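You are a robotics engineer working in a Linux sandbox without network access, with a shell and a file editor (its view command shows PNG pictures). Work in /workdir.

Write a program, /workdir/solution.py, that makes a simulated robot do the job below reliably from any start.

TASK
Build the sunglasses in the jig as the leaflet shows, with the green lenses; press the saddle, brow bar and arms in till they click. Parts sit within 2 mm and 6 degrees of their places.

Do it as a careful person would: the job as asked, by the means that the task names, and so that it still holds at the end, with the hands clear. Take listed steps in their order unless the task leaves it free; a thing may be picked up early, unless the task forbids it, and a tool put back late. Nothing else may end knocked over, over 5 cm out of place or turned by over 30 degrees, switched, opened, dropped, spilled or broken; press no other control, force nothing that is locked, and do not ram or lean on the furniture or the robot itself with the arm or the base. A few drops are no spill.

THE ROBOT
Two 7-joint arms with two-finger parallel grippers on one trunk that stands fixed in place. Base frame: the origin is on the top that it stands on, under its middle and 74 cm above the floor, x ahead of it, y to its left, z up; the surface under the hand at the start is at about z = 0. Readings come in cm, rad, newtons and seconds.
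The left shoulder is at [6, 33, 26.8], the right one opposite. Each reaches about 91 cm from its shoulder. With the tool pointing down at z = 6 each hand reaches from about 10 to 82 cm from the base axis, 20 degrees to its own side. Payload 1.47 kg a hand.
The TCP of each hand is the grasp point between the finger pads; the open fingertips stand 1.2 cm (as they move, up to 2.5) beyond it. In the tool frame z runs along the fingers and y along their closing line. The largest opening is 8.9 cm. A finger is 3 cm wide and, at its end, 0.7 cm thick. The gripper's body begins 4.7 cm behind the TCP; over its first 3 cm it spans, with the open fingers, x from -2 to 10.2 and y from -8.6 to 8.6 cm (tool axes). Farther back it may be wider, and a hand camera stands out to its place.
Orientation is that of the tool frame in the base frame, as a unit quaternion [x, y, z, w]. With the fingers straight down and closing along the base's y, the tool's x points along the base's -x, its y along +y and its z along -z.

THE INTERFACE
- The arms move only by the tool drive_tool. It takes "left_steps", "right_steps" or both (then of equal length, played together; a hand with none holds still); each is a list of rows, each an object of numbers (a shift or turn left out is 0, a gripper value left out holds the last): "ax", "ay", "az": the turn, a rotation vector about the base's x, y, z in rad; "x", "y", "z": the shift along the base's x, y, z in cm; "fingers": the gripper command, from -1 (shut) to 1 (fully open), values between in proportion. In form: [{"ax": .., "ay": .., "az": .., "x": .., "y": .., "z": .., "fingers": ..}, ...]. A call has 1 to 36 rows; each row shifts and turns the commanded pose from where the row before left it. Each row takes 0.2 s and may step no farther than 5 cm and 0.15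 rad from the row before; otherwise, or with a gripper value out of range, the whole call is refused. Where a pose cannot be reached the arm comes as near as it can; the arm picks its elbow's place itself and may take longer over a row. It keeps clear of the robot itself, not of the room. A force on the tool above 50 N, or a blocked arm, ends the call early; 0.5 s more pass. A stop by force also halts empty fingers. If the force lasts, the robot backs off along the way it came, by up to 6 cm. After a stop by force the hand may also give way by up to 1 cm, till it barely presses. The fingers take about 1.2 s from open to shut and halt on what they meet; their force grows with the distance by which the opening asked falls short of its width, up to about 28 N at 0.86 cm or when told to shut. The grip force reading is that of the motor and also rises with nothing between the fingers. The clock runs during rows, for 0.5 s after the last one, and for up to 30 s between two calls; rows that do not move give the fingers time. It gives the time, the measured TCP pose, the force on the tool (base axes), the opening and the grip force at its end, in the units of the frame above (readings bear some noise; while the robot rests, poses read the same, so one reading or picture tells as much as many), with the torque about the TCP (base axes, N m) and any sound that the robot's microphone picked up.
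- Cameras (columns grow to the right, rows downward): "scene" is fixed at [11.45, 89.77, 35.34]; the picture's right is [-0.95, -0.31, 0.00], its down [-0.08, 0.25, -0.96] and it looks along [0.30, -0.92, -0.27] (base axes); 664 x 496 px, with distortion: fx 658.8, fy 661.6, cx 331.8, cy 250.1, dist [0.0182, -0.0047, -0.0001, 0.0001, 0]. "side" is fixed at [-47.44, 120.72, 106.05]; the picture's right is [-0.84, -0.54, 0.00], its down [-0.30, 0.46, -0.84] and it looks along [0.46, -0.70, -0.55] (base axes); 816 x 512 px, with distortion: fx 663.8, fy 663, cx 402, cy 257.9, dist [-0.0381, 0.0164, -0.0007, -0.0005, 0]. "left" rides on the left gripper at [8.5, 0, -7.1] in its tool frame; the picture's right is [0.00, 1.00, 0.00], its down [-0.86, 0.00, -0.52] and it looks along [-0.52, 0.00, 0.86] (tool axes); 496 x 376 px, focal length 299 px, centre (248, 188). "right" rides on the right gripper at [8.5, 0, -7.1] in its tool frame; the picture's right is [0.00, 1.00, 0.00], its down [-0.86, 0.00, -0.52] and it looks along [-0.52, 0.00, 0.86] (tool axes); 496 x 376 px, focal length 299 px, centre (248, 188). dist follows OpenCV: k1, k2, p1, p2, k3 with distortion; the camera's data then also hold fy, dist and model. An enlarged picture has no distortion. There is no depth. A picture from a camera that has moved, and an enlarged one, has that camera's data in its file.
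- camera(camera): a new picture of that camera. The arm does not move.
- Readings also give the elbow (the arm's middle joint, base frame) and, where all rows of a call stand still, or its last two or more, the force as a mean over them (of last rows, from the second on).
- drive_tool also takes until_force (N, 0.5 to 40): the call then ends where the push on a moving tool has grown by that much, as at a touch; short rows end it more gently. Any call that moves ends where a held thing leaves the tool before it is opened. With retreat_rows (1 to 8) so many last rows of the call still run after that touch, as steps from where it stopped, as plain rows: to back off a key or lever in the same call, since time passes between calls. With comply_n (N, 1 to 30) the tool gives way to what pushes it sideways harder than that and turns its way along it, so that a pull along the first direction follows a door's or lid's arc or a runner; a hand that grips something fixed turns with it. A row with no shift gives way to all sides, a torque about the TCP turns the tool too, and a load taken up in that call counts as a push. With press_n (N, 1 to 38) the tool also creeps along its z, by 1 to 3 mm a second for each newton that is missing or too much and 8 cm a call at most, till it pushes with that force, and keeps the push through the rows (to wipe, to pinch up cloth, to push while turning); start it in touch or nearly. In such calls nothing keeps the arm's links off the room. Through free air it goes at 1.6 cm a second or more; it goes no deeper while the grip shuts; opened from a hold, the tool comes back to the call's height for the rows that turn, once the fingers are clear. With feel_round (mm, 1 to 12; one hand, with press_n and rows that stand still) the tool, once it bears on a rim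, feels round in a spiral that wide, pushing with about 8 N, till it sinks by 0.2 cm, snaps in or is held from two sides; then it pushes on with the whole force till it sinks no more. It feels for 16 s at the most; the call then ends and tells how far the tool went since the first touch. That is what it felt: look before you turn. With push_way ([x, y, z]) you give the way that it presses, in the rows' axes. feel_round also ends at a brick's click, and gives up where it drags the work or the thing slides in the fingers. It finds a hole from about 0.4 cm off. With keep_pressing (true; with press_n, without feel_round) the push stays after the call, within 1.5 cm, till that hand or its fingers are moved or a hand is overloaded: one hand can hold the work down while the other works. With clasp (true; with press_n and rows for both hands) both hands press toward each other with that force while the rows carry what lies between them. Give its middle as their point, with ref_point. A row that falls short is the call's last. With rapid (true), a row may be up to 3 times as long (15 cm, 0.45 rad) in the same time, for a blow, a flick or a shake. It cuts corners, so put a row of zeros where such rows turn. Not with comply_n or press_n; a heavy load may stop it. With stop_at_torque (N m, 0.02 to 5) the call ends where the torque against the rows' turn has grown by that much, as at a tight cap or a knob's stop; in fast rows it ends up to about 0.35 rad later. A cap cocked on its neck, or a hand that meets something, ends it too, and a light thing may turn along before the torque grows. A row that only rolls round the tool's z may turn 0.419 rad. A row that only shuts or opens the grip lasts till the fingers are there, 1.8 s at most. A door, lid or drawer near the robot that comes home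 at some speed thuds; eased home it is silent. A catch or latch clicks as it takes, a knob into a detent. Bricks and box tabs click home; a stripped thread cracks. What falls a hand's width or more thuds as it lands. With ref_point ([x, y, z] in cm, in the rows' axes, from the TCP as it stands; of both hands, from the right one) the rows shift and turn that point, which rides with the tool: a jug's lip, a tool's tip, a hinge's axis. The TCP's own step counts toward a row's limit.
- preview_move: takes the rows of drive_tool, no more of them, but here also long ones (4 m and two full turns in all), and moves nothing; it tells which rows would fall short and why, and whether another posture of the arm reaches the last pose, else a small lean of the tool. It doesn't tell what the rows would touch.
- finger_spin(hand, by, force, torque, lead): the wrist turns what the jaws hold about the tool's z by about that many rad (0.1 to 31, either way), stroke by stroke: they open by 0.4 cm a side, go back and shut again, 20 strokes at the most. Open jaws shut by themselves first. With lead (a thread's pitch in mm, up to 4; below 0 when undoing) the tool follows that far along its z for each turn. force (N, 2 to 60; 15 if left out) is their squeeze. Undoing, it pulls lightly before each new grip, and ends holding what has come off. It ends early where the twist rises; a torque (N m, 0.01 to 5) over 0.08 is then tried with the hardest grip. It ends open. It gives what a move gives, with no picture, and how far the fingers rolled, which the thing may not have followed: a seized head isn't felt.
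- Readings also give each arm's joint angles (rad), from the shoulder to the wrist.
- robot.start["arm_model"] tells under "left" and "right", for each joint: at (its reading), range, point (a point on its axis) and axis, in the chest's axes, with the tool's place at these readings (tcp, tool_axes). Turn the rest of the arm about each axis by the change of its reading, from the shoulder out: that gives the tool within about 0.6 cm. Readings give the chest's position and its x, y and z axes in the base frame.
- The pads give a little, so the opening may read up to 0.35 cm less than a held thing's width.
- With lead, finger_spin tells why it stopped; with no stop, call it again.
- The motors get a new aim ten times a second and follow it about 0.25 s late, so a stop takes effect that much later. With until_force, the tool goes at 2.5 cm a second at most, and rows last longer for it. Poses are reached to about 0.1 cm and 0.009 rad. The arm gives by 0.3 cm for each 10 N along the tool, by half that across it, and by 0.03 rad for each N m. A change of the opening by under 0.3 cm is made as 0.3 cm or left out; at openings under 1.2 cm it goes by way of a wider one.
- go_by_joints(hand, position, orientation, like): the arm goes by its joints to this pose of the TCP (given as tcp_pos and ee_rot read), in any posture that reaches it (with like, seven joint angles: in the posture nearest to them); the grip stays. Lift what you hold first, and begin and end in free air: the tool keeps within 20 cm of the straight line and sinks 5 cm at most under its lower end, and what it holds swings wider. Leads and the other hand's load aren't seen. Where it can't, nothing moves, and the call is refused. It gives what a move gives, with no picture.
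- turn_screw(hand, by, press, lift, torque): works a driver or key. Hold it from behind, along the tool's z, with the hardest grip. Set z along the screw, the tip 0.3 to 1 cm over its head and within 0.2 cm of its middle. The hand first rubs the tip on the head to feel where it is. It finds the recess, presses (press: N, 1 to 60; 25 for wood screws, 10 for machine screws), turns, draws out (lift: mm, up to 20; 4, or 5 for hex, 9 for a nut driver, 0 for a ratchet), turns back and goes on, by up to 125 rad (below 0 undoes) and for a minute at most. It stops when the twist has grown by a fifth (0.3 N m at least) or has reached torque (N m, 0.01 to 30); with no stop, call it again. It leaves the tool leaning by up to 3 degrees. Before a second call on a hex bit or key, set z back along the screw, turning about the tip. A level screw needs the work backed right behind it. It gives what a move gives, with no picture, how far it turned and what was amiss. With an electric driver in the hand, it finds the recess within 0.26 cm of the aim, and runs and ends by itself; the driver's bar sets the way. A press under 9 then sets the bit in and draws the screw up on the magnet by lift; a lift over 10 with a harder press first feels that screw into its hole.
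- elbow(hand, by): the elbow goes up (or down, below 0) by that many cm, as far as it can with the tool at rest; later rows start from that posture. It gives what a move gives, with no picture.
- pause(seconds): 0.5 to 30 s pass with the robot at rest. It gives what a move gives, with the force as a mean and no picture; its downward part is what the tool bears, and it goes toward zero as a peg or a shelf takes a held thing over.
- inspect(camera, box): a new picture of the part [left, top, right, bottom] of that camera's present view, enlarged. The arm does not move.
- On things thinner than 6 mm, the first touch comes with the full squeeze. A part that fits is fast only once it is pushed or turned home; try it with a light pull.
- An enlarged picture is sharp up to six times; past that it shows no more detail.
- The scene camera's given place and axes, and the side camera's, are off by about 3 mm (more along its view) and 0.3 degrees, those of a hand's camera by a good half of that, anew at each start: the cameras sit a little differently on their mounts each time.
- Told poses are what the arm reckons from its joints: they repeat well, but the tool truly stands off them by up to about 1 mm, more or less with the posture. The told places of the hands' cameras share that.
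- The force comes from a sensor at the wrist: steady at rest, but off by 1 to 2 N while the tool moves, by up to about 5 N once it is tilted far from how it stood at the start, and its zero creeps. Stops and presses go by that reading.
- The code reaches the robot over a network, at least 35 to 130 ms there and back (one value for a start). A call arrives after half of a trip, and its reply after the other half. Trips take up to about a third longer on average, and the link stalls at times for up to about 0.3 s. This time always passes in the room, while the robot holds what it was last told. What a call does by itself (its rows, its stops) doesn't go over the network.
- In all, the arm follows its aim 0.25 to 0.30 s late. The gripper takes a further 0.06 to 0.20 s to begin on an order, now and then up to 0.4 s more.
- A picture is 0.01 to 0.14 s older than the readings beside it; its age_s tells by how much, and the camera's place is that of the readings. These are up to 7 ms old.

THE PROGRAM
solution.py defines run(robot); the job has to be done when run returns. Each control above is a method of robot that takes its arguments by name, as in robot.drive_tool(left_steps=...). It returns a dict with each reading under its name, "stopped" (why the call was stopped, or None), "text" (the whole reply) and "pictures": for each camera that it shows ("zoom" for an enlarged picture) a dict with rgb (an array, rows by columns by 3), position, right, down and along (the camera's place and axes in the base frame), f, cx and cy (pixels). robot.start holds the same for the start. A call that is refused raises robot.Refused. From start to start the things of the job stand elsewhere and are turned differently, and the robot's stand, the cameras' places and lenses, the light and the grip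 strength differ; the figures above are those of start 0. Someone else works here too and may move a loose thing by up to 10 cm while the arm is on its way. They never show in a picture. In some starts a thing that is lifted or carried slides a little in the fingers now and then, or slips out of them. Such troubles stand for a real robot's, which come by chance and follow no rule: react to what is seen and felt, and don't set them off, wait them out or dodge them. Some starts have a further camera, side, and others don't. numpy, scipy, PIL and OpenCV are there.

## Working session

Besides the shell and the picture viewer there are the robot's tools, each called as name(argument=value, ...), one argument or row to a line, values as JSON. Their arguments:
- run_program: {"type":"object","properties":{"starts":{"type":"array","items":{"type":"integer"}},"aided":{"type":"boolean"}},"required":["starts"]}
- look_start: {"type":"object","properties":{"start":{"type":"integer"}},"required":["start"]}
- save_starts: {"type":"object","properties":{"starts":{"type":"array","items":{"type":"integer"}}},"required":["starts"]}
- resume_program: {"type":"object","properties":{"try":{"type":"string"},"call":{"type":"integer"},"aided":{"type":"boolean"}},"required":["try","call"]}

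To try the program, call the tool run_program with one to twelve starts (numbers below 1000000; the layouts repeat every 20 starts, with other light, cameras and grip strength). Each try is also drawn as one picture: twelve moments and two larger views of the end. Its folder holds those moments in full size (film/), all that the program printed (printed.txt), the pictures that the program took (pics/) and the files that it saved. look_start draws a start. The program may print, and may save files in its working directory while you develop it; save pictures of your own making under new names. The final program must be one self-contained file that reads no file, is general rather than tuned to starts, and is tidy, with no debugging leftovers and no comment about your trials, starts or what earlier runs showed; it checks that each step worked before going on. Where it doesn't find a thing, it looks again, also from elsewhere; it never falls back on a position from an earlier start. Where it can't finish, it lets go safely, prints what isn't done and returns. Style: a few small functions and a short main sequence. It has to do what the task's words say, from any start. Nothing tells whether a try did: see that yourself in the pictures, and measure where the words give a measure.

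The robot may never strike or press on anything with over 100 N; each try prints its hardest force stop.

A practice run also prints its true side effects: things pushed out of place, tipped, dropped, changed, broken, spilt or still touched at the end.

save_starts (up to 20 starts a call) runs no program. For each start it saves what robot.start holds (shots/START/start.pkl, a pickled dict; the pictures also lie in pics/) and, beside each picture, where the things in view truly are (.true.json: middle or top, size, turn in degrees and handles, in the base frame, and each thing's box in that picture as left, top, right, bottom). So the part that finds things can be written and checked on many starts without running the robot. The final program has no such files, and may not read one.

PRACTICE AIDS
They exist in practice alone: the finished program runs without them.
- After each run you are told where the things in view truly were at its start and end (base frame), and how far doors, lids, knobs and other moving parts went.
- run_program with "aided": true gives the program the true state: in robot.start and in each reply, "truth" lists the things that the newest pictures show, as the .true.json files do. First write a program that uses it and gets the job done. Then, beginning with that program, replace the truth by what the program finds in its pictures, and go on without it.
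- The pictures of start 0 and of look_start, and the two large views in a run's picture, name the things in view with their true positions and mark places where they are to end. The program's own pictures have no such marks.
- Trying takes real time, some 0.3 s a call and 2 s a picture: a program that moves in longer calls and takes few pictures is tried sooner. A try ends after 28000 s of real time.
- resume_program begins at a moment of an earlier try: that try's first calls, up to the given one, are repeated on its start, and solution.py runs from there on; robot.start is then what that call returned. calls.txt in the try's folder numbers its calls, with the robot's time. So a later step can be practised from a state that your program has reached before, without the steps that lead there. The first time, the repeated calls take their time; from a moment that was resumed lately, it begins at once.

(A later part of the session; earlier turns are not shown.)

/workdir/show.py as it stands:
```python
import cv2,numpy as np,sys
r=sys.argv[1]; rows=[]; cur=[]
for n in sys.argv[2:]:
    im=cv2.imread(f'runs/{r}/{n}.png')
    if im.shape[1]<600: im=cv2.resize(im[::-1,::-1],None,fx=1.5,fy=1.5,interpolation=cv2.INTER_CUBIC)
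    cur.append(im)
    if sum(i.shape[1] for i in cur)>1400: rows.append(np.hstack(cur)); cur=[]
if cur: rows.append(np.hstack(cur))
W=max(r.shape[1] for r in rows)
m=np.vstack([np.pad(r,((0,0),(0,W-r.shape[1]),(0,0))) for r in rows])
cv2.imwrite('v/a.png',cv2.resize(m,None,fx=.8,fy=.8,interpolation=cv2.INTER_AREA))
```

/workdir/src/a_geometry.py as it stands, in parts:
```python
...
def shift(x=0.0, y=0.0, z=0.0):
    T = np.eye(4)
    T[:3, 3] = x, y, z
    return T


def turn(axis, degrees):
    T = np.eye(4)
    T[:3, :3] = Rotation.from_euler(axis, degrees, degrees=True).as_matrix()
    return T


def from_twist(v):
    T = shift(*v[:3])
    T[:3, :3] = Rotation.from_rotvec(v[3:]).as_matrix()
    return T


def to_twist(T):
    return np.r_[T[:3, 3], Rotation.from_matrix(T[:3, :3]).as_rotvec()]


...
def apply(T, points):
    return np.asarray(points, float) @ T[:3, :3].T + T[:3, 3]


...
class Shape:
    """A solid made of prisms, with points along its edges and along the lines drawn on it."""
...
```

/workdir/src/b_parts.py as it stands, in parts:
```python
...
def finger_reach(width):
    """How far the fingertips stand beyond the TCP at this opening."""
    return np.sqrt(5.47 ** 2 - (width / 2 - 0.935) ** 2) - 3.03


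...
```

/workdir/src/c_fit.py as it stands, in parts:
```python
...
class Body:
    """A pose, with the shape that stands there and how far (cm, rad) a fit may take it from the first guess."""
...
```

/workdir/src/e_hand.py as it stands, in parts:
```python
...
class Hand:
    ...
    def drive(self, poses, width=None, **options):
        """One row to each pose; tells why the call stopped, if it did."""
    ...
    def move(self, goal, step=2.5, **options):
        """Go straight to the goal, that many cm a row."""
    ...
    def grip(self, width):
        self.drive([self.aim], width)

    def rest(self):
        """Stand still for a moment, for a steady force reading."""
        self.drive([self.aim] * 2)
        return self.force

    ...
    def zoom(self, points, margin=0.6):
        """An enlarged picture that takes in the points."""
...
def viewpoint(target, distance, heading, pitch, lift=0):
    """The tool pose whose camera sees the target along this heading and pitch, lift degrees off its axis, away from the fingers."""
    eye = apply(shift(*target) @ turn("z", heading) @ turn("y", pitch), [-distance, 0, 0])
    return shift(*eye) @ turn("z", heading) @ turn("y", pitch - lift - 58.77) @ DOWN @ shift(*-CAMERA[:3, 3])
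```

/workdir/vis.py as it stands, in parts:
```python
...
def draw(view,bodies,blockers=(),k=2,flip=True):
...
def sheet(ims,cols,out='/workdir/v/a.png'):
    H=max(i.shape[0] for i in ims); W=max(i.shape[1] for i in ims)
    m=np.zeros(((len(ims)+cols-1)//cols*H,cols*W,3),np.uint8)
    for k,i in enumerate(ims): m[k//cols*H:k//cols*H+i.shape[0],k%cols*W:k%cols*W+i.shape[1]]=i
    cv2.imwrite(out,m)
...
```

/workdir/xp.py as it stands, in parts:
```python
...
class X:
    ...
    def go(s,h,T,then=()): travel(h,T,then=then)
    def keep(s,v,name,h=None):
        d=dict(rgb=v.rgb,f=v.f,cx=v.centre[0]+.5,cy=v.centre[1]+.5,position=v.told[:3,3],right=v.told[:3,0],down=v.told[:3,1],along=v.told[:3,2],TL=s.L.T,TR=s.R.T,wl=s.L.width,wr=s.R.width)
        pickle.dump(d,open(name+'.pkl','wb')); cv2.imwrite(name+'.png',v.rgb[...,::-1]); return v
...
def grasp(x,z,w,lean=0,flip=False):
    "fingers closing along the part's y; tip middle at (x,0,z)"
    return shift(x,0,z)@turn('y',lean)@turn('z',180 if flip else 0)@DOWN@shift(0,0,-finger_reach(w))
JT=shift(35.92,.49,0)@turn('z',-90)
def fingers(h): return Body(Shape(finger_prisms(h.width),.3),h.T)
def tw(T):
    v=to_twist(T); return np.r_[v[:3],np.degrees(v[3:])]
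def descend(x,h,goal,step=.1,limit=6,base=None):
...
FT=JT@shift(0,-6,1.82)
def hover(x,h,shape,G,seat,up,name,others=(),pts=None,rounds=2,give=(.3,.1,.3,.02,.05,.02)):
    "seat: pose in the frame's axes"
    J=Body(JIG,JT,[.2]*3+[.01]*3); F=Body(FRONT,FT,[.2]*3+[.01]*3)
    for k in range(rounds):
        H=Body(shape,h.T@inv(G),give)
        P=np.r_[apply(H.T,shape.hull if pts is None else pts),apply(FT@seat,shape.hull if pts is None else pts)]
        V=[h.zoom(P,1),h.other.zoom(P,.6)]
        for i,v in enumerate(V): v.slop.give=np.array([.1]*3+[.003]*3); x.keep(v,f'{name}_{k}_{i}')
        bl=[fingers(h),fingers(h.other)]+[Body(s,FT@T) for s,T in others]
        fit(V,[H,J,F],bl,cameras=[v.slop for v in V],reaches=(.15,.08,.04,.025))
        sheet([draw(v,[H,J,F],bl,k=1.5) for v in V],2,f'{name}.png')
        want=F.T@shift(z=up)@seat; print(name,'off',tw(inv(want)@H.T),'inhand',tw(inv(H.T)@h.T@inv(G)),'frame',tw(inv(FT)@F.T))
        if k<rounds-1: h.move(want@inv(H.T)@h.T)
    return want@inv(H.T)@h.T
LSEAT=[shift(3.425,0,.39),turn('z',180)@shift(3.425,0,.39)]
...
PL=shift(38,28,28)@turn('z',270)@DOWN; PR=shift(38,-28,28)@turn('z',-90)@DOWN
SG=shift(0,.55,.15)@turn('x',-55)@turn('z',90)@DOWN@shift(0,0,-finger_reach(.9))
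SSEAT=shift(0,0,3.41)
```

View /workdir/v/a.png

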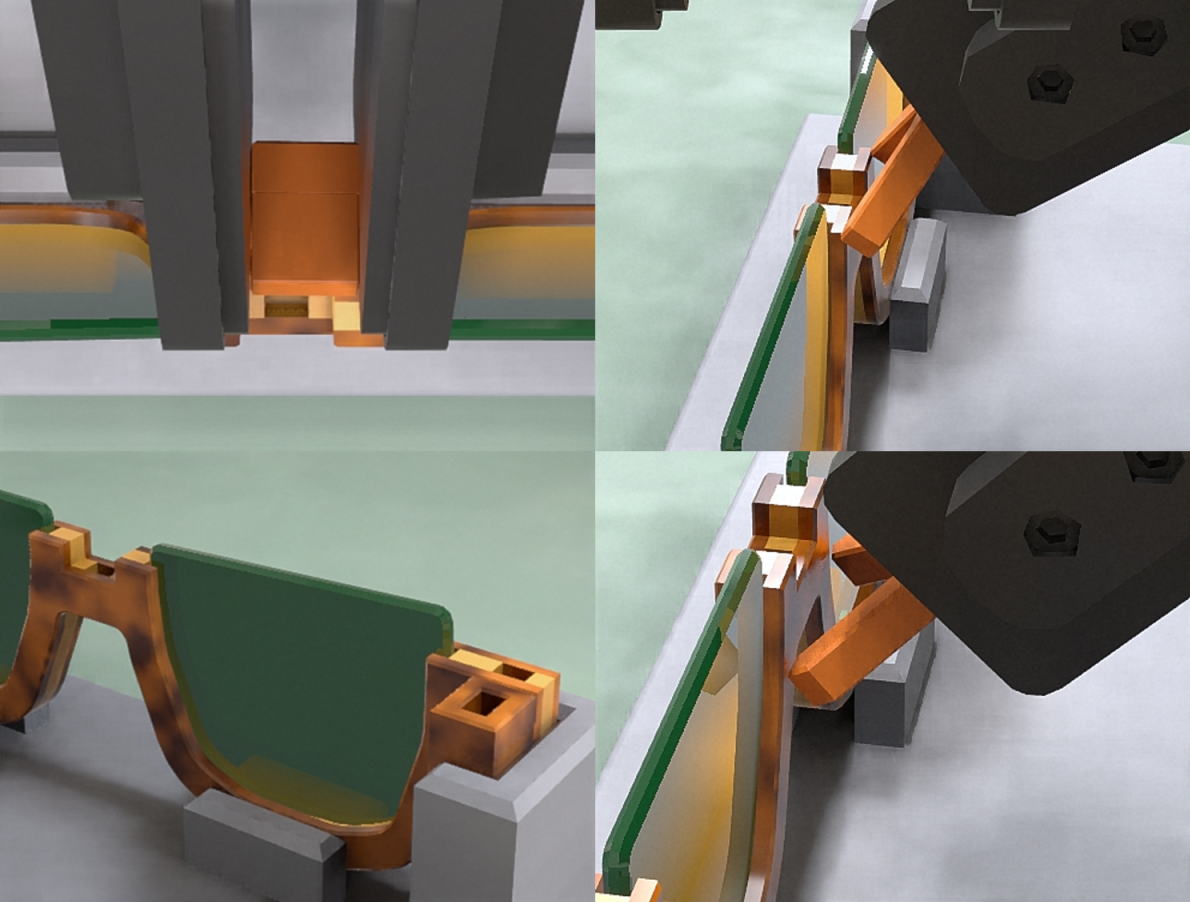

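```bash
cd /workdir
python - <<'EOF'
s=open('/workdir/xp.py').read()
s=s.replace("def hover(x,h,shape,G,seat,up,name,","def hover(x,h,shape,G,seat,up,name,back=0,")
s=s.replace("want=F.T@shift(z=up)@seat","want=F.T@shift(y=back,z=up)@seat")
open('/workdir/xp.py','w').write(s)
EOF
cat > solution.py <<'EOF'
import sys; sys.path.insert(0,'/workdir')
from xp import *
def run(robot):
    x=X(robot); L,R=x.L,x.R
    G=grasp(0,2.4,.2); R.load=Body(LENS,inv(G)); seat=LSEAT[1]; P=FT@seat
    x.go(L,PL)
    x.go(R,shift(z=8)@P@G); R.move(shift(z=3.6)@P@G)
    for hd in (215,205,195,185):
        try: x.go(L,viewpoint(apply(P,[0,0,4]),24,hd,25,0)); print(hd); break
        except Trouble: pass
    a=hover(x,R,LENS,G,seat,3.6,'lens1',0,[(LENS,LSEAT[0])])
    print(R.move(shift(z=-4.2)@R.aim,.5,until_force=3),R.T[2,3],R.force)
    R.grip(2); R.load=None; R.move(shift(z=7)@R.aim)
    x.keep(L.zoom(apply(P,LENS.hull),1),'out1')
    x.go(R,PR)
    T=np.array([[-0.567,0.249,-0.785,38.852],[-0.824,-0.169,0.541,21.583],[0.002,0.954,0.301,1.535],[0,0,0,1]]); T[:3,:3]=Rotation.from_matrix(T[:3,:3]).as_matrix()
    g=T@SG
    x.go(L,shift(z=7)@g); L.grip(2.4); L.move(g,1,until_force=3); L.grip(0); print('saddle width',L.width,L.rest())
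    L.move(shift(z=7)@g,1); L.load=Body(SADDLE,inv(SG))
    P=FT@SSEAT
    x.go(L,shift(.7,0,9)@P@SG); L.move(shift(.7,0,1.0)@P@SG)
    for hd in (90,80,100,70,110):
        try: x.go(R,viewpoint(apply(P,[0,0,.5]),22,hd,25,0)); print(hd); break
        except Trouble: pass
    O=[(LENS,s) for s in LSEAT]
    a=hover(x,L,SADDLE,SG,SSEAT,1.0,'sadA',.7,O,give=(.1,.2,.2,.1,.03,.03),rounds=1)
    L.move(shift(-.7,0,-.3)@a,.2)
    a=hover(x,L,SADDLE,SG,SSEAT,.7,'sadB',0,O,give=(.1,.2,.2,.1,.03,.03),rounds=2)
    descend(x,L,shift(z=-1.1)@L.aim,.1,limit=5)
    x.keep(R.zoom(apply(P,SADDLE.hull),.5),'in')
EOF
```

```text
(no output)
```

resume_program(
  try="runs/012_start0",
  call=80,
)

```text
start 0: the program ran to its end; ended at 175 s after 40 calls; force stops 0; side effects: nose saddle is still touched; picture: runs/014_start0/film.png
truly, at the start (base frame, cm): frame front middle [29.3, 35.3, 3.1], turned -106.0 degrees; green lens middle [24.2, -20.4, 3.4], turned -88.0 degrees; green lens middle [35.8, -20.0, 3.4], turned -88.0 degrees; nose saddle middle [39.6, 21.0, 1.5], turned -125.0 degrees; brow bar middle [36.5, 33.2, 2.9], turned -106.0 degrees; temple arm middle [33.2, -30.3, 3.2], turned -88.0 degrees; temple arm middle [33.4, -36.5, 3.2], turned -88.0 degrees; yellow lens middle [41.6, -19.9, 3.4], turned -88.0 degrees; yellow lens middle [30.0, -20.2, 3.4], turned -88.0 degrees; frame jig middle [35.9, 0.5, 2.9], turned -90.0 degrees; left sunglasses parts board middle [36.0, 33.4, 2.1], turned -106.0 degrees; sunglasses leaflet middle [62.9, 0.5, 13.3], turned -90.0 degrees; right sunglasses parts board middle [33.3, -28.3, 2.1], turned -88.0 degrees
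truly, at the end (base frame, cm): frame front middle [30.4, 0.5, 3.7], turned -90.0 degrees; green lens middle [30.0, -2.9, 4.1], turned -90.0 degrees; green lens middle [29.9, 3.9, 4.1], turned 91.0 degrees; nose saddle middle [30.2, 0.3, 4.7], turned -90.0 degrees; brow bar middle [36.5, 33.2, 2.9], turned -106.0 degrees; temple arm middle [33.1, -30.3, 3.2], turned -88.0 degrees; temple arm middle [33.3, -36.5, 3.2], turned -88.0 degrees; frame jig middle [35.9, 0.5, 2.9], turned -90.0 degrees; yellow lens middle [30.0, -20.2, 3.4], turned -88.0 degrees; yellow lens middle [41.6, -19.9, 3.4], turned -88.0 degrees; right sunglasses parts board middle [33.2, -28.3, 2.1], turned -88.0 degrees; sunglasses leaflet middle [62.9, 0.5, 13.3], turned -90.0 degrees; left sunglasses parts board middle [36.0, 33.4, 2.1], turned -106.0 degrees
215
lens1 off [ 0.063  0.07   0.011  0.667 -0.016 -0.557] inhand [-0.079 -0.018 -0.004 -0.579 -0.219  0.654] frame [ 0.026  0.038  0.011 -0.075 -0.236  0.066]
lens1 off [-0.007 -0.009  0.022  0.331 -0.297 -0.078] inhand [-0.089  0.01  -0.033 -0.771 -0.095  0.651] frame [ 0.031  0.024  0.019 -0.116 -0.232  0.077]
   >> stopped in row 9 (right hand): the force on the tool changed by as much as was asked; the commanded pose now lies on the row's line, as far along as the tool got
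stopped in row 9 (right hand): the force on the tool changed by as much as was asked; the commanded pose now lies on the row's line, as far along as the tool got 6.98 [-0.2  0.4  0.7]
saddle width 1.0 [ 0.1 -0.1  0. ]
90
sadA off [ 0.026 -0.107  0.006 -0.423 -0.224 -0.631] inhand [-0.023  0.047  0.    -0.376  0.475  0.672] frame [-0.038  0.067 -0.03   0.772 -0.1    0.01 ]
sadB off [-0.284 -0.022 -0.165  0.636 -0.115  0.068] inhand [-0.025  0.049  0.021  0.166  0.608  0.305] frame [ 0.208  0.014  0.121 -0.417 -0.127  0.08 ]
sadB off [ 0.116 -0.025  0.103 -0.822 -0.164  0.714] inhand [-0.003  0.057  0.028  0.171  1.092 -0.285] frame [ 0.083  0.038  0.01   0.478 -0.249  0.13 ]
  z 7.47 err [-0.011  0.02  -0.027  0.194 -0.07   0.17 ] F [ 0.4  0.  -0.3] [0.03, 0.08, -0.04]
  z 7.37 err [-0.031 -0.01  -0.027  0.093 -0.071  0.223] F [ 0.5  0.  -0.1] [0.04, 0.07, -0.04]
  z 7.26 err [-0.011  0.01  -0.037  0.093 -0.071  0.223] F [0.2 0.1 0. ] [0.03, 0.04, -0.03]
  z 7.16 err [-0.031 -0.02  -0.037  0.093 -0.071  0.223] F [0.1 0.1 0. ] [0.04, 0.02, -0.03]
  z 7.13 err [-0.011 -0.02   0.033  0.092  0.031  0.223] F [0.2 0.2 2.5] [0.04, 0.09, -0.04]
  z 7.12 err [-0.011 -0.03   0.123  0.14   0.186  0.069] F [0.  0.5 3.4] [0.05, 0.12, -0.05]
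  z 7.12 err [-0.001 -0.03   0.223  0.14   0.288  0.069] F [-0.3  1.2  5.7] [0.05, 0.2, -0.06]
```

```bash
cd /workdir && python show.py 014_start0 sadB out1 in; cat runs/014_start0/calls.txt | sed -n 95,125p | tr '\n' ';'
```

```text
95 139.3 s go_by_joints;96 140.9 s drive_tool;97 145.1 s drive_tool;98 146.6 s drive_tool;99 147.7 s drive_tool;100 149.7 s drive_tool;101 156.2 s go_by_joints;102 157.6 s drive_tool;103 161.6 s go_by_joints;104 161.7 s inspect;105 161.8 s inspect;106 163.4 s drive_tool;107 163.5 s inspect;108 163.7 s inspect;109 164.7 s drive_tool;110 164.8 s inspect;111 164.9 s inspect;112 166.1 s drive_tool;113 167.4 s drive_tool;114 168.7 s drive_tool;115 169.9 s drive_tool;116 171.2 s drive_tool;117 172.5 s drive_tool;118 173.7 s drive_tool;119 175.0 s drive_tool;120 175.1 s inspect;
```

View /workdir/v/a.png

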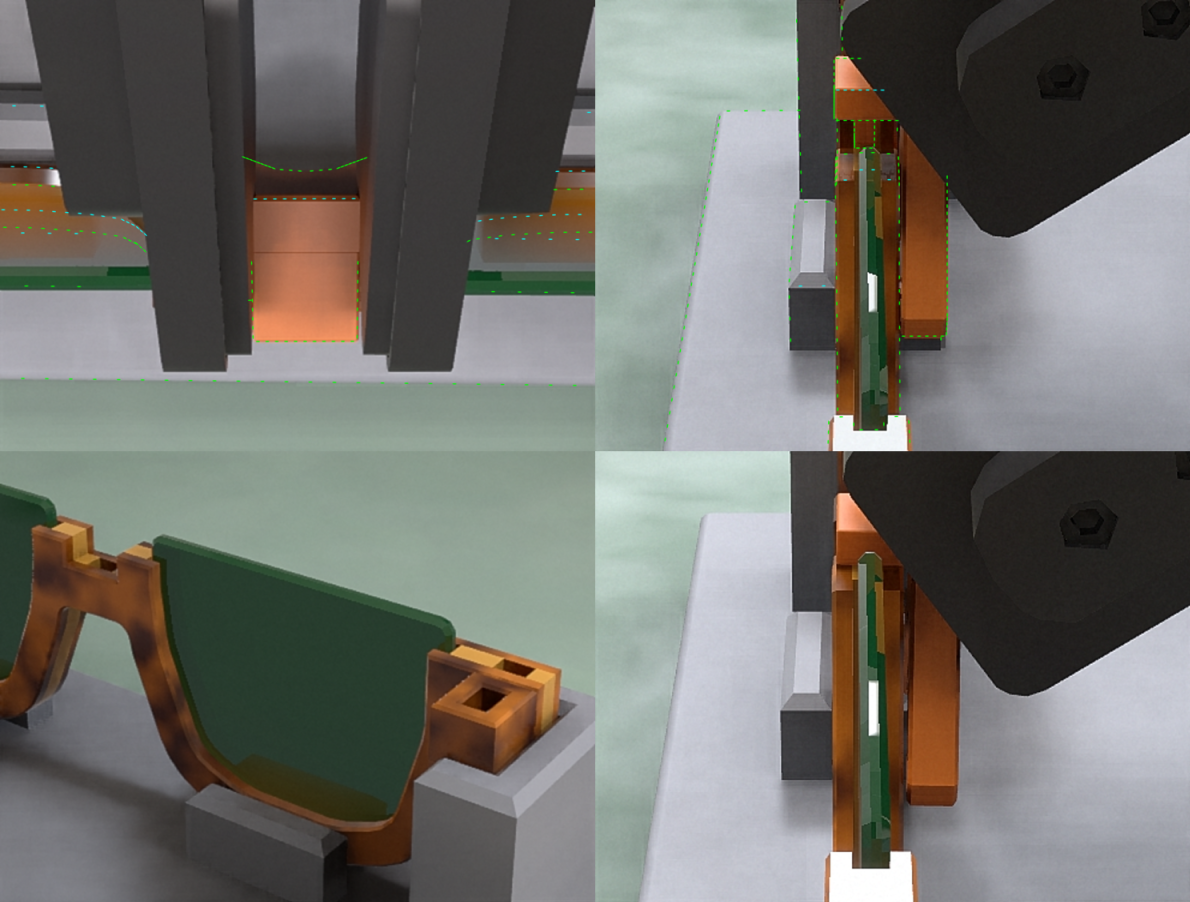

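```bash
cd /workdir && python - <<'EOF'
s=open('/workdir/xp.py').read()
s=s.replace("V=[h.zoom(P,1),h.other.zoom(P,.6)]","V=[h.zoom(P,m[0]),h.other.zoom(P,m[1])]").replace("rounds=2,give=","rounds=2,m=(3,1.5),give=")
open('/workdir/xp.py','w').write(s)
EOF
cat > solution.py <<'EOF'
import sys; sys.path.insert(0,'/workdir')
from xp import *
def run(robot):
    x=X(robot); L,R=x.L,x.R
    L.load=Body(SADDLE,inv(SG))
    P=FT@SSEAT; L.aim=shift(.7,0,1.0)@P@SG
    for hd in (120,115,110,105,100):
        try: x.go(R,viewpoint(apply(P,[0,0,.5]),24,hd,25,0)); print(hd); break
        except Trouble: pass
    O=[(LENS,s) for s in LSEAT]
    a=hover(x,L,SADDLE,SG,SSEAT,1.0,'sadA',.7,O,give=(.1,.2,.2,.1,.03,.03),rounds=1)
    L.move(shift(-.7,0,-.3)@a,.2)
    a=hover(x,L,SADDLE,SG,SSEAT,.7,'sadB',0,O,give=(.1,.2,.2,.1,.03,.03),rounds=2)
    descend(x,L,shift(z=-1.1)@L.aim,.1,limit=3)
    x.keep(R.zoom(apply(P,SADDLE.hull),.5),'in')
    L.grip(2.0); L.load=None; L.move(L.aim@shift(z=-4),1)
    x.keep(R.zoom(apply(P,SADDLE.hull),.5),'out')
    T=P@shift(0,0.2,0)@turn('z',90)@DOWN@shift(z=-finger_reach(0))
    L.grip(0); x.go(L,shift(z=5)@T); L.move(shift(z=1.3)@T)
    descend(x,L,shift(z=-1)@T,.1,limit=38)
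    x.keep(R.zoom(apply(P,SADDLE.hull),.5),'press')
    L.move(shift(z=5)@T)
    x.keep(R.zoom(apply(P,SADDLE.hull),.5),'done')
EOF
```

```text
(no output)
```

resume_program(
  try="runs/014_start0",
  call=102,
)

```text
start 0: the program ran to its end; ended at 213 s after 50 calls; force stops 0; side effects: none; picture: runs/015_start0/film.png
truly, at the start (base frame, cm): frame front middle [29.3, 35.3, 3.1], turned -106.0 degrees; green lens middle [24.2, -20.4, 3.4], turned -88.0 degrees; green lens middle [35.8, -20.0, 3.4], turned -88.0 degrees; nose saddle middle [39.6, 21.0, 1.5], turned -125.0 degrees; brow bar middle [36.5, 33.2, 2.9], turned -106.0 degrees; temple arm middle [33.2, -30.3, 3.2], turned -88.0 degrees; temple arm middle [33.4, -36.5, 3.2], turned -88.0 degrees; yellow lens middle [41.6, -19.9, 3.4], turned -88.0 degrees; yellow lens middle [30.0, -20.2, 3.4], turned -88.0 degrees; frame jig middle [35.9, 0.5, 2.9], turned -90.0 degrees; left sunglasses parts board middle [36.0, 33.4, 2.1], turned -106.0 degrees; sunglasses leaflet middle [62.9, 0.5, 13.3], turned -90.0 degrees; right sunglasses parts board middle [33.3, -28.3, 2.1], turned -88.0 degrees
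truly, at the end (base frame, cm): frame front middle [30.5, 0.5, 3.7], turned -90.0 degrees; green lens middle [30.0, -3.0, 4.1], turned -90.0 degrees; green lens middle [30.0, 3.9, 4.1], turned 90.0 degrees; nose saddle middle [30.2, 0.5, 4.2], turned -90.0 degrees; brow bar middle [36.5, 33.2, 2.9], turned -106.0 degrees; temple arm middle [33.1, -30.3, 3.2], turned -88.0 degrees; temple arm middle [33.3, -36.5, 3.2], turned -88.0 degrees; frame jig middle [35.9, 0.5, 2.9], turned -90.0 degrees; yellow lens middle [30.0, -20.2, 3.4], turned -88.0 degrees; yellow lens middle [41.6, -19.9, 3.4], turned -88.0 degrees; right sunglasses parts board middle [33.2, -28.3, 2.1], turned -88.0 degrees; sunglasses leaflet middle [62.9, 0.5, 13.3], turned -90.0 degrees; left sunglasses parts board middle [36.0, 33.4, 2.1], turned -106.0 degrees
0.075] F [ 0.2 -0.2 -0.3] [0.05, 0.08, -0.06]
  z 7.17 err [-0.016  0.024  0.003 -0.043  0.204  0.075] F [ 0.1 -0.2 -0.3] [0.05, 0.07, -0.05]
  z 7.11 err [-0.026  0.024  0.043  0.01   0.255  0.177] F [-0.4 -0.3  1.7] [0.04, 0.1, -0.05]
  z 7.10 err [-0.016  0.024  0.133  0.011  0.357  0.178] F [-0.4  0.1  3.3] [0.06, 0.16, -0.05]
  z 8.81 err [-0.03   0.     0.021  0.229  0.    -0.229] F [0.1 0.1 0.3] [0.03, 0.02, 0.01]
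  z 8.70 err [ 0.01   0.     0.011  0.229  0.    -0.229] F [0.  0.  0.1] [0.05, 0.0, 0.01]
  z 8.61 err [-0.02  -0.01   0.021  0.229  0.    -0.229] F [-0.1  0.1  0.1] [0.02, -0.01, 0.01]
  z 8.51 err [ 0.     0.     0.021  0.229  0.    -0.229] F [ 0.1  0.1 -0.1] [0.03, 0.02, 0.01]
  z 8.41 err [-0.02   0.01   0.021  0.229  0.    -0.229] F [0.  0.  0.1] [0.05, 0.0, 0.0]
  z 8.31 err [-0.03   0.     0.021  0.229  0.    -0.229] F [0.1 0.2 0. ] [0.02, 0.01, 0.0]
  z 8.20 err [-0.01   0.01   0.011  0.229  0.    -0.229] F [0.2 0.1 0.1] [0.04, 0.03, 0.0]
  z 8.12 err [-0.01   0.     0.031  0.115  0.    -0.229] F [ 0.2 -0.3  1.1] [0.04, 0.0, 0.01]
  z 8.12 err [ 0.    -0.01   0.131  0.115  0.    -0.229] F [0.  0.4 2.9] [0.02, 0.02, 0.01]
  z 8.12 err [ 0.01   0.     0.231  0.    -0.115 -0.229] F [ 0.  -0.2  4.1] [0.02, 0.04, 0.01]
  z 8.14 err [ 0.05  -0.07   0.351  0.115 -0.115 -0.229] F [-0.9  1.5  6.5] [0.07, 0.02, 0.0]
  z 8.14 err [ 0.06  -0.07   0.451  0.    -0.115 -0.229] F [-1.6  1.2  8.4] [0.1, 0.04, 0.0]
  z 8.13 err [ 0.06  -0.09   0.541  0.    -0.229 -0.229] F [-0.9  2.6 10.4] [0.12, 0.01, 0.0]
  z 8.12 err [ 0.09  -0.12   0.631  0.    -0.115 -0.229] F [-2.9  2.9 12.8] [0.12, 0.08, 0.0]
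  z 8.12 err [ 0.08  -0.12   0.731 -0.115 -0.229 -0.229] F [-1.6  2.8 14.1] [0.11, 0.05, 0.0]
  z 8.11 err [ 0.09  -0.12   0.821 -0.115 -0.229 -0.229] F [-2.2  3.8 16.3] [0.14, 0.06, 0.0]
   >> heard: snap
  z 8.00 err [ 0.08  -0.07   0.811  0.    -0.229 -0.229] F [-3.1  4.8 17.5] [0.12, 0.09, 0.0]
  z 7.99 err [ 0.09  -0.08   0.901  0.115  0.    -0.229] F [-5.5  6.5 20.3] [0.17, 0.15, 0.01]
  z 7.99 err [ 0.09  -0.08   1.001  0.115  0.    -0.344] F [-6.2  7.6 22.8] [0.2, 0.19, 0.01]
  z 7.99 err [ 0.09  -0.08   1.101  0.115  0.    -0.344] F [-7.1  8.4 25.1] [0.24, 0.17, 0.0]
  z 7.98 err [ 0.09  -0.08   1.191  0.115  0.    -0.344] F [-7.7  9.4 27.6] [0.26, 0.2, 0.0]
  z 7.98 err [ 0.09  -0.08   1.291  0.115  0.    -0.344] F [-8.4 10.3 29.9] [0.28, 0.22, 0.02]
  z 7.98 err [ 0.09  -0.08   1.391  0.115  0.    -0.344] F [-9.  11.5 32.2] [0.28, 0.24, 0.0]
```

```bash
cd /workdir && head -12 runs/015_start0/printed.txt; python show.py 015_start0 sadB out done; tail -3 runs/015_start0/calls.txt
```

```text
115
sadA off [-0.024 -0.226 -0.029  0.59   0.004  1.267] inhand [ 0.006  0.067  0.042 -0.706  0.249 -0.395] frame [-0.014  0.154 -0.03   0.091 -0.092 -0.825]
sadB off [ 0.032  0.077  0.069 -1.034 -0.76  -0.316] inhand [-0.041  0.045  0.01   0.349  0.945 -0.852] frame [-0.024  0.093 -0.036  0.239 -0.147 -0.005]
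sadB off [-0.212 -0.237 -0.059 -0.062  0.509  0.32 ] inhand [-0.009  0.064  0.048  0.112  0.735 -0.352] frame [ 0.153  0.264  0.039  0.331 -0.436 -0.651]
  z 7.38 err [-0.006  0.024  0.013 -0.043  0.204  0.075] F [ 0.2 -0.2  0. ] [0.05, 0.04, -0.06]
  z 7.29 err [-0.026  0.014  0.023 -0.043  0.204  0.075] F [ 0.2 -0.2 -0.3] [0.05, 0.08, -0.06]
  z 7.17 err [-0.016  0.024  0.003 -0.043  0.204  0.075] F [ 0.1 -0.2 -0.3] [0.05, 0.07, -0.05]
  z 7.11 err [-0.026  0.024  0.043  0.01   0.255  0.177] F [-0.4 -0.3  1.7] [0.04, 0.1, -0.05]
  z 7.10 err [-0.016  0.024  0.133  0.011  0.357  0.178] F [-0.4  0.1  3.3] [0.06, 0.16, -0.05]
  z 8.81 err [-0.03   0.     0.021  0.229  0.    -0.229] F [0.1 0.1 0.3] [0.03, 0.02, 0.01]
  z 8.70 err [ 0.01   0.     0.011  0.229  0.    -0.229] F [0.  0.  0.1] [0.05, 0.0, 0.01]
  z 8.61 err [-0.02  -0.01   0.021  0.229  0.    -0.229] F [-0.1  0.1  0.1] [0.02, -0.01, 0.01]
150 211.3 s inspect
151 212.6 s drive_tool
152 212.7 s inspect
```

View /workdir/v/a.png

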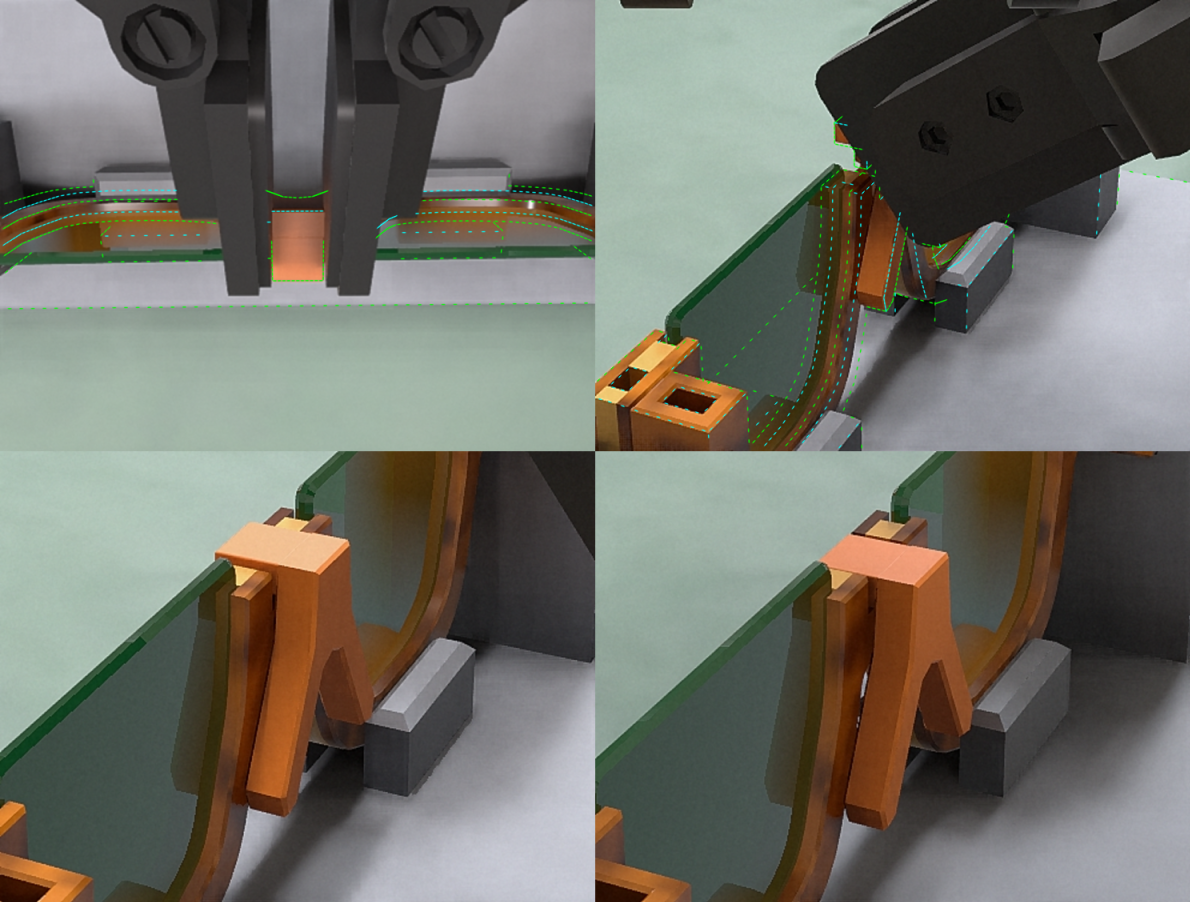

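```bash
cd /workdir
python - <<'EOF'
s=open('/workdir/xp.py').read()
a=s.index('def hover'); b=s.index('LSEAT=')
s=s[:a]+'''def hover(x,h,shape,G,seat,up,name,back=0,others=(),pts=None,rounds=2,m=(3,1.5),give=(.3,.1,.3,.02,.05,.02)):
    "seat: pose in the frame's axes"
    for k in range(rounds):
        J=Body(JIG,JT,[.05]*3+[.003]*3); F=Body(FRONT,FT,[.05]*3+[.003]*3)
        H=Body(shape,h.T@inv(G),give)
        P=np.r_[apply(H.T,shape.hull if pts is None else pts),apply(FT@seat,shape.hull if pts is None else pts)]
        V=[h.zoom(P,m[0]),h.other.zoom(P,m[1])]
        for i,v in enumerate(V): v.slop.give=np.array([.05]*3+[.002]*3); x.keep(v,f'{name}_{k}_{i}')
        bl=[fingers(h),fingers(h.other)]+[Body(s,FT@T) for s,T in others]
        fit(V,[H],bl+[J,F],reaches=(.2,.1))
        fit(V,[H,J,F],bl,cameras=[v.slop for v in V],reaches=(.06,.04,.025))
        sheet([draw(v,[H,J,F],bl,k=1.5) for v in V],2,f'{name}.png')
        want=F.T@shift(y=back,z=up)@seat; print(name,'off',tw(inv(want)@H.T),'inhand',tw(inv(H.T)@h.T@inv(G)),'frame',tw(inv(FT)@F.T))
        goal=want@inv(H.T)@h.T
        if k<rounds-1: h.move(goal)
    return goal
def settle(h,goal,n=6):
    for k in range(n):
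        e=tw(inv(goal)@h.T); print('  settle',e)
        if np.abs(e[:2]).max()<.025 and np.abs(e[3:]).max()<.1: break
        aim=goal@from_twist(to_twist(inv(h.T)@h.aim)*.5) if k else goal
        h.drive([aim@shift(z=-.3)@turn('xyz',[1,1,1]),aim,aim])
LENS.clear=False
'''+s[b:]
open('/workdir/xp.py','w').write(s)
EOF
cat > solution.py <<'EOF'
import sys; sys.path.insert(0,'/workdir')
from xp import *
def run(robot):
    x=X(robot); L,R=x.L,x.R
    x.go(R,PR)
    B=Body(BROW,shift(36.5,33.2,2.6)@turn('z',-106),[.3]*3+[.05]*3)
    V=[]
    for hd,pt in ((170,55),(100,60)):
        x.go(L,viewpoint(apply(B.T,BROW.middle),22,hd,pt,10)); 
        if L.width<8: L.grip(8.87)
        V.append(x.keep(L.zoom(apply(B.T,BROW.hull)),f'B{hd}'))
    hb=Body(Shape([box(s*3.8,s*5.2,t*.4,t*1,-1.4,.4) for s in (1,-1) for t in (1,-1)],.3),B.T)
    fit(V,[B],[hb]); print('brow',tw(B.T)); print([k for k in x.now])
    G=grasp(0,.1,.7); g=B.T@G; seat=shift(z=3.8); P=FT@seat
    x.go(L,shift(z=7)@g); L.grip(2.2); L.move(g,1,until_force=3); L.grip(0); print('width',L.width,L.rest())
    L.move(shift(z=8)@g,1); L.load=Body(BROW,inv(G))
    x.go(L,shift(z=6)@P@G); L.move(shift(z=1.3)@P@G)
    x.go(R,viewpoint(apply(P,[3,0,.5]),22,125,20,0))
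    O=[(LENS,s) for s in LSEAT]+[(SADDLE,SSEAT)]
    a=hover(x,L,BROW,G,seat,1.3,'brow',0,O,m=(1,.5),rounds=2)
    settle(L,shift(z=-.5)@a)
    x.keep(R.zoom(apply(P,[[6,0,0],[7.5,0,1.5]]),.5),'near')
    descend(x,L,shift(z=-1.1)@L.aim,.1,limit=4)
    x.keep(R.zoom(apply(P,BROW.hull),.5),'in')
EOF
```

```text
(no output)
```

resume_program(
  try="runs/015_start0",
  call=152,
)

```text
start 0: the program ran to its end; ended at 260 s after 33 calls; force stops 0; side effects: brow bar is still touched; picture: runs/016_start0/film.png
truly, at the start (base frame, cm): frame front middle [29.3, 35.3, 3.1], turned -106.0 degrees; green lens middle [24.2, -20.4, 3.4], turned -88.0 degrees; green lens middle [35.8, -20.0, 3.4], turned -88.0 degrees; nose saddle middle [39.6, 21.0, 1.5], turned -125.0 degrees; brow bar middle [36.5, 33.2, 2.9], turned -106.0 degrees; temple arm middle [33.2, -30.3, 3.2], turned -88.0 degrees; temple arm middle [33.4, -36.5, 3.2], turned -88.0 degrees; yellow lens middle [41.6, -19.9, 3.4], turned -88.0 degrees; yellow lens middle [30.0, -20.2, 3.4], turned -88.0 degrees; frame jig middle [35.9, 0.5, 2.9], turned -90.0 degrees; left sunglasses parts board middle [36.0, 33.4, 2.1], turned -106.0 degrees; sunglasses leaflet middle [62.9, 0.5, 13.3], turned -90.0 degrees; right sunglasses parts board middle [33.3, -28.3, 2.1], turned -88.0 degrees
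truly, at the end (base frame, cm): frame front middle [30.5, 0.5, 3.7], turned -90.0 degrees; green lens middle [30.0, -3.0, 4.1], turned -90.0 degrees; green lens middle [30.0, 3.9, 4.1], turned 90.0 degrees; nose saddle middle [30.2, 0.5, 4.2], turned -90.0 degrees; brow bar middle [29.9, 0.5, 6.5], turned -91.0 degrees; temple arm middle [33.1, -30.3, 3.2], turned -88.0 degrees; temple arm middle [33.3, -36.5, 3.2], turned -88.0 degrees; frame jig middle [35.9, 0.5, 2.9], turned -90.0 degrees; yellow lens middle [30.0, -20.2, 3.4], turned -88.0 degrees; yellow lens middle [41.6, -19.9, 3.4], turned -88.0 degrees; right sunglasses parts board middle [33.2, -28.3, 2.1], turned -88.0 degrees; sunglasses leaflet middle [62.9, 0.5, 13.3], turned -90.0 degrees; left sunglasses parts board middle [36.0, 33.4, 2.1], turned -106.0 degrees
brow [  36.53    33.272    2.605   -0.746    0.786 -105.701]
['stopped', 'text', 'time', 'left_tcp_pos', 'left_ee_rot', 'left_ft_force', 'left_wrist_torque', 'left_width', 'left_grasp_force', 'left_joint angles', 'left_elbow', 'right_tcp_pos', 'right_ee_rot', 'right_ft_force', 'right_wrist_torque', 'right_width', 'right_grasp_force', 'right_joint angles', 'right_elbow', 'chest position', 'chest axes', 'pictures']
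width 0.71 [ 0.1 -0.2  0.2]
brow off [ 0.056 -0.016  0.067  1.263 -0.147  0.197] inhand [-0.139 -0.005 -0.044 -1.412  0.178 -0.15 ] frame [ 0.016  0.032 -0.021 -0.013 -0.03  -0.048]
brow off [-0.041  0.048 -0.02   0.169  0.006  0.206] inhand [-0.153 -0.017 -0.032 -1.476  0.198 -0.162] frame [ 0.011  0.023 -0.015  0.01  -0.04  -0.044]
  settle [ 0.042  0.028 -0.481 -0.169  0.001 -0.206]
  settle [ 0.041  0.01   0.02  -0.088  0.084 -0.045]
  settle [ 0.041 -0.02   0.011 -0.088  0.084 -0.045]
  settle [ 0.011  0.009 -0.03   0.398 -0.077  0.12 ]
  settle [ 0.011 -0.01   0.    -0.169  0.165 -0.046]
  settle [ 0.001 -0.001 -0.02   0.236 -0.078 -0.043]
  z 8.83 err [-0.002 -0.001  0.062 -0.08  -0.132 -0.257] F [ 0.1 -0.4  1.1] [-0.05, -0.01, 0.0]
  z 8.82 err [ 0.008 -0.001  0.152 -0.242 -0.132 -0.255] F [-0.3  0.3  2.7] [-0.05, 0.03, -0.01]
  z 8.77 err [ 0.038 -0.061  0.202 -0.485 -0.212 -0.253] F [-0.3 -0.5  3.9] [-0.13, 0.06, 0.0]
  z 8.77 err [ 0.038 -0.061  0.302 -0.485 -0.212 -0.253] F [-1.1  0.7  6.8] [-0.12, 0.08, -0.01]
```

```bash
cd /workdir && python show.py 016_start0 brow near in; tail -14 runs/016_start0/calls.txt | tr '\n' ';'
```

```text
172 245.9 s inspect;173 247.4 s drive_tool;174 248.7 s drive_tool;175 249.9 s drive_tool;176 251.3 s drive_tool;177 252.6 s drive_tool;178 253.9 s drive_tool;179 254.0 s inspect;180 255.1 s drive_tool;181 256.3 s drive_tool;182 257.6 s drive_tool;183 258.9 s drive_tool;184 260.1 s drive_tool;185 260.2 s inspect;
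```

View /workdir/v/a.png

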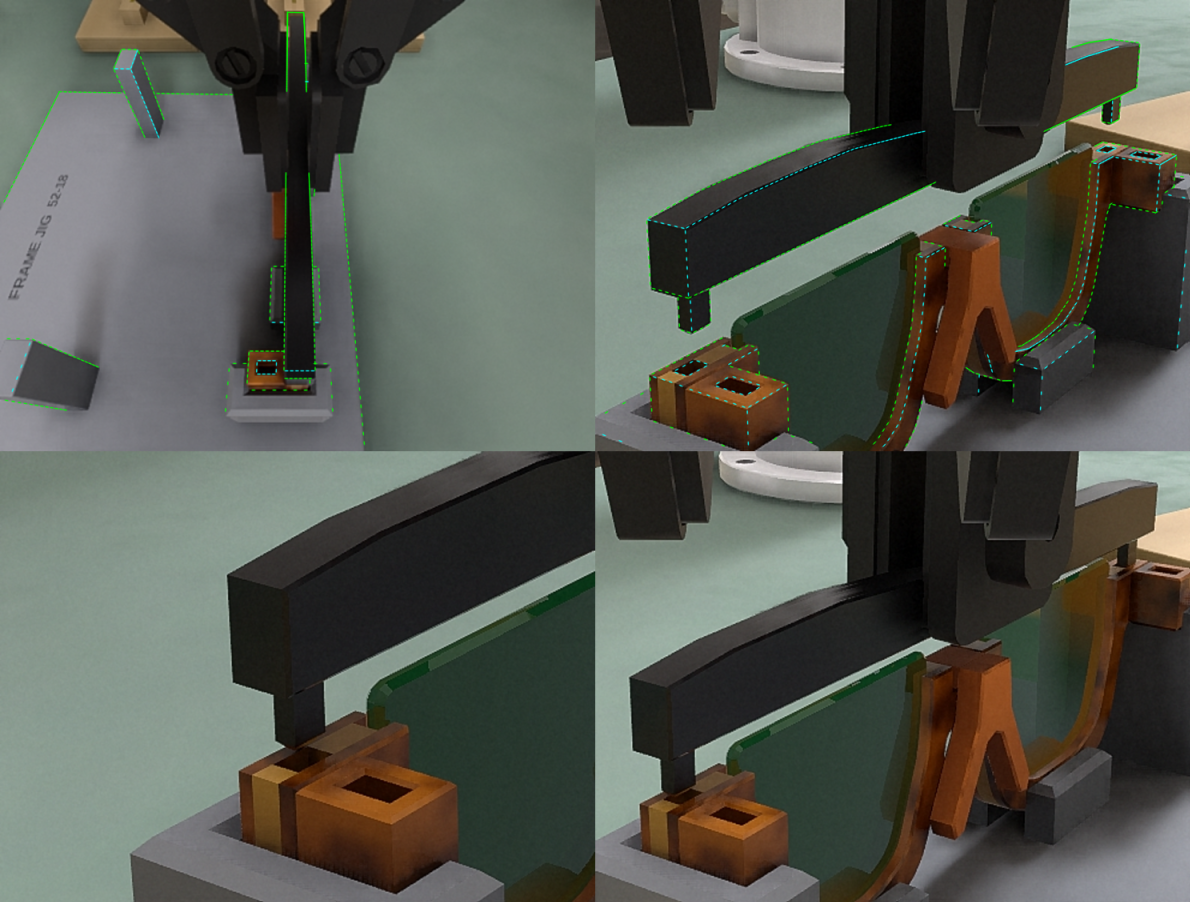

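```bash
cd /workdir
cat > solution.py <<'EOF'
import sys; sys.path.insert(0,'/workdir')
from xp import *
def run(robot):
    x=X(robot); L,R=x.L,x.R
    P=FT@shift(z=3.8)
    print(tw(L.T))
    L.drive([L.aim]*3,press_n=10,feel_round=2); print(x.now['text'][-600:]); print(tw(L.T),L.force,x.now['time'])
    x.keep(R.zoom(apply(P,BROW.hull),.5),'in')
    x.keep(R.zoom(apply(P,[[6,0,0],[7.5,0,1.5]]),.5),'near')
EOF
```

```text
(no output)
```

resume_program(
  try="runs/016_start0",
  call=179,
)

```text
start 0: the program ran to its end; ended at 257 s after 3 calls; force stops 0; side effects: brow bar is still touched; picture: runs/017_start0/film.png
truly, at the start (base frame, cm): frame front middle [29.3, 35.3, 3.1], turned -106.0 degrees; green lens middle [24.2, -20.4, 3.4], turned -88.0 degrees; green lens middle [35.8, -20.0, 3.4], turned -88.0 degrees; nose saddle middle [39.6, 21.0, 1.5], turned -125.0 degrees; brow bar middle [36.5, 33.2, 2.9], turned -106.0 degrees; temple arm middle [33.2, -30.3, 3.2], turned -88.0 degrees; temple arm middle [33.4, -36.5, 3.2], turned -88.0 degrees; yellow lens middle [41.6, -19.9, 3.4], turned -88.0 degrees; yellow lens middle [30.0, -20.2, 3.4], turned -88.0 degrees; frame jig middle [35.9, 0.5, 2.9], turned -90.0 degrees; left sunglasses parts board middle [36.0, 33.4, 2.1], turned -106.0 degrees; sunglasses leaflet middle [62.9, 0.5, 13.3], turned -90.0 degrees; right sunglasses parts board middle [33.3, -28.3, 2.1], turned -88.0 degrees
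truly, at the end (base frame, cm): frame front middle [30.4, 0.5, 3.7], turned -90.0 degrees; green lens middle [29.9, -2.9, 4.1], turned -90.0 degrees; green lens middle [29.9, 4.0, 4.1], turned 90.0 degrees; nose saddle middle [30.2, 0.5, 4.2], turned -90.0 degrees; brow bar middle [29.9, 0.5, 5.9], turned -90.0 degrees; temple arm middle [33.1, -30.3, 3.2], turned -88.0 degrees; temple arm middle [33.3, -36.5, 3.2], turned -88.0 degrees; frame jig middle [35.9, 0.5, 2.9], turned -90.0 degrees; yellow lens middle [30.0, -20.2, 3.4], turned -88.0 degrees; yellow lens middle [41.6, -19.9, 3.4], turned -88.0 degrees; right sunglasses parts board middle [33.2, -28.3, 2.1], turned -88.0 degrees; sunglasses leaflet middle [62.9, 0.5, 13.3], turned -90.0 degrees; left sunglasses parts board middle [36.0, 33.4, 2.1], turned -106.0 degrees
[  29.97     0.64     8.88  -127.164 -126.089    1.254]
   >> the left tool went since the first touch: [-0.04, 0.04, -0.61] | heard: snap | stopped in row 3 (left hand): it sank and bears again, or is held from two sides; the commanded pose is now the measured one
0, 0.2, 0.1]
right_mean force: [-0.06, 0.27, 0.15]
right_wrist_torque: [-0.03, -0.01, 0.01]
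right_width: 2.01
right_grasp_force: 0.0
right_joint angles: [0.283, -0.031, 0.03, 2.44, 0.737, 1.098, 0.806]
right_elbow: [10.12, -31.62, 56.3]
left joints allow a turn about the tool's z of: [5.411, -0.524]
the left tool went since the first touch: [-0.04, 0.04, -0.61]
chest position: [-0.0, -0.0, 26.81]
chest axes: [[1.0, 0.0, 0.0], [0.0, 1.0, 0.0], [0.0, 0.0, 1.0]]
heard: snap
stopped in row 3 (left hand): it sank and bears again, or is held from two sides; the commanded pose is now the measured one
[  30.01     0.59     8.14  -127.052 -126.693    0.897] [-0.1  0.   1.3] 256.3
```

```bash
cd /workdir && python show.py 017_start0 near in; tail -3 runs/017_start0/calls.txt | tr '\n' ';'
```

```text
180 256.3 s drive_tool;181 256.4 s inspect;182 256.5 s inspect;
```

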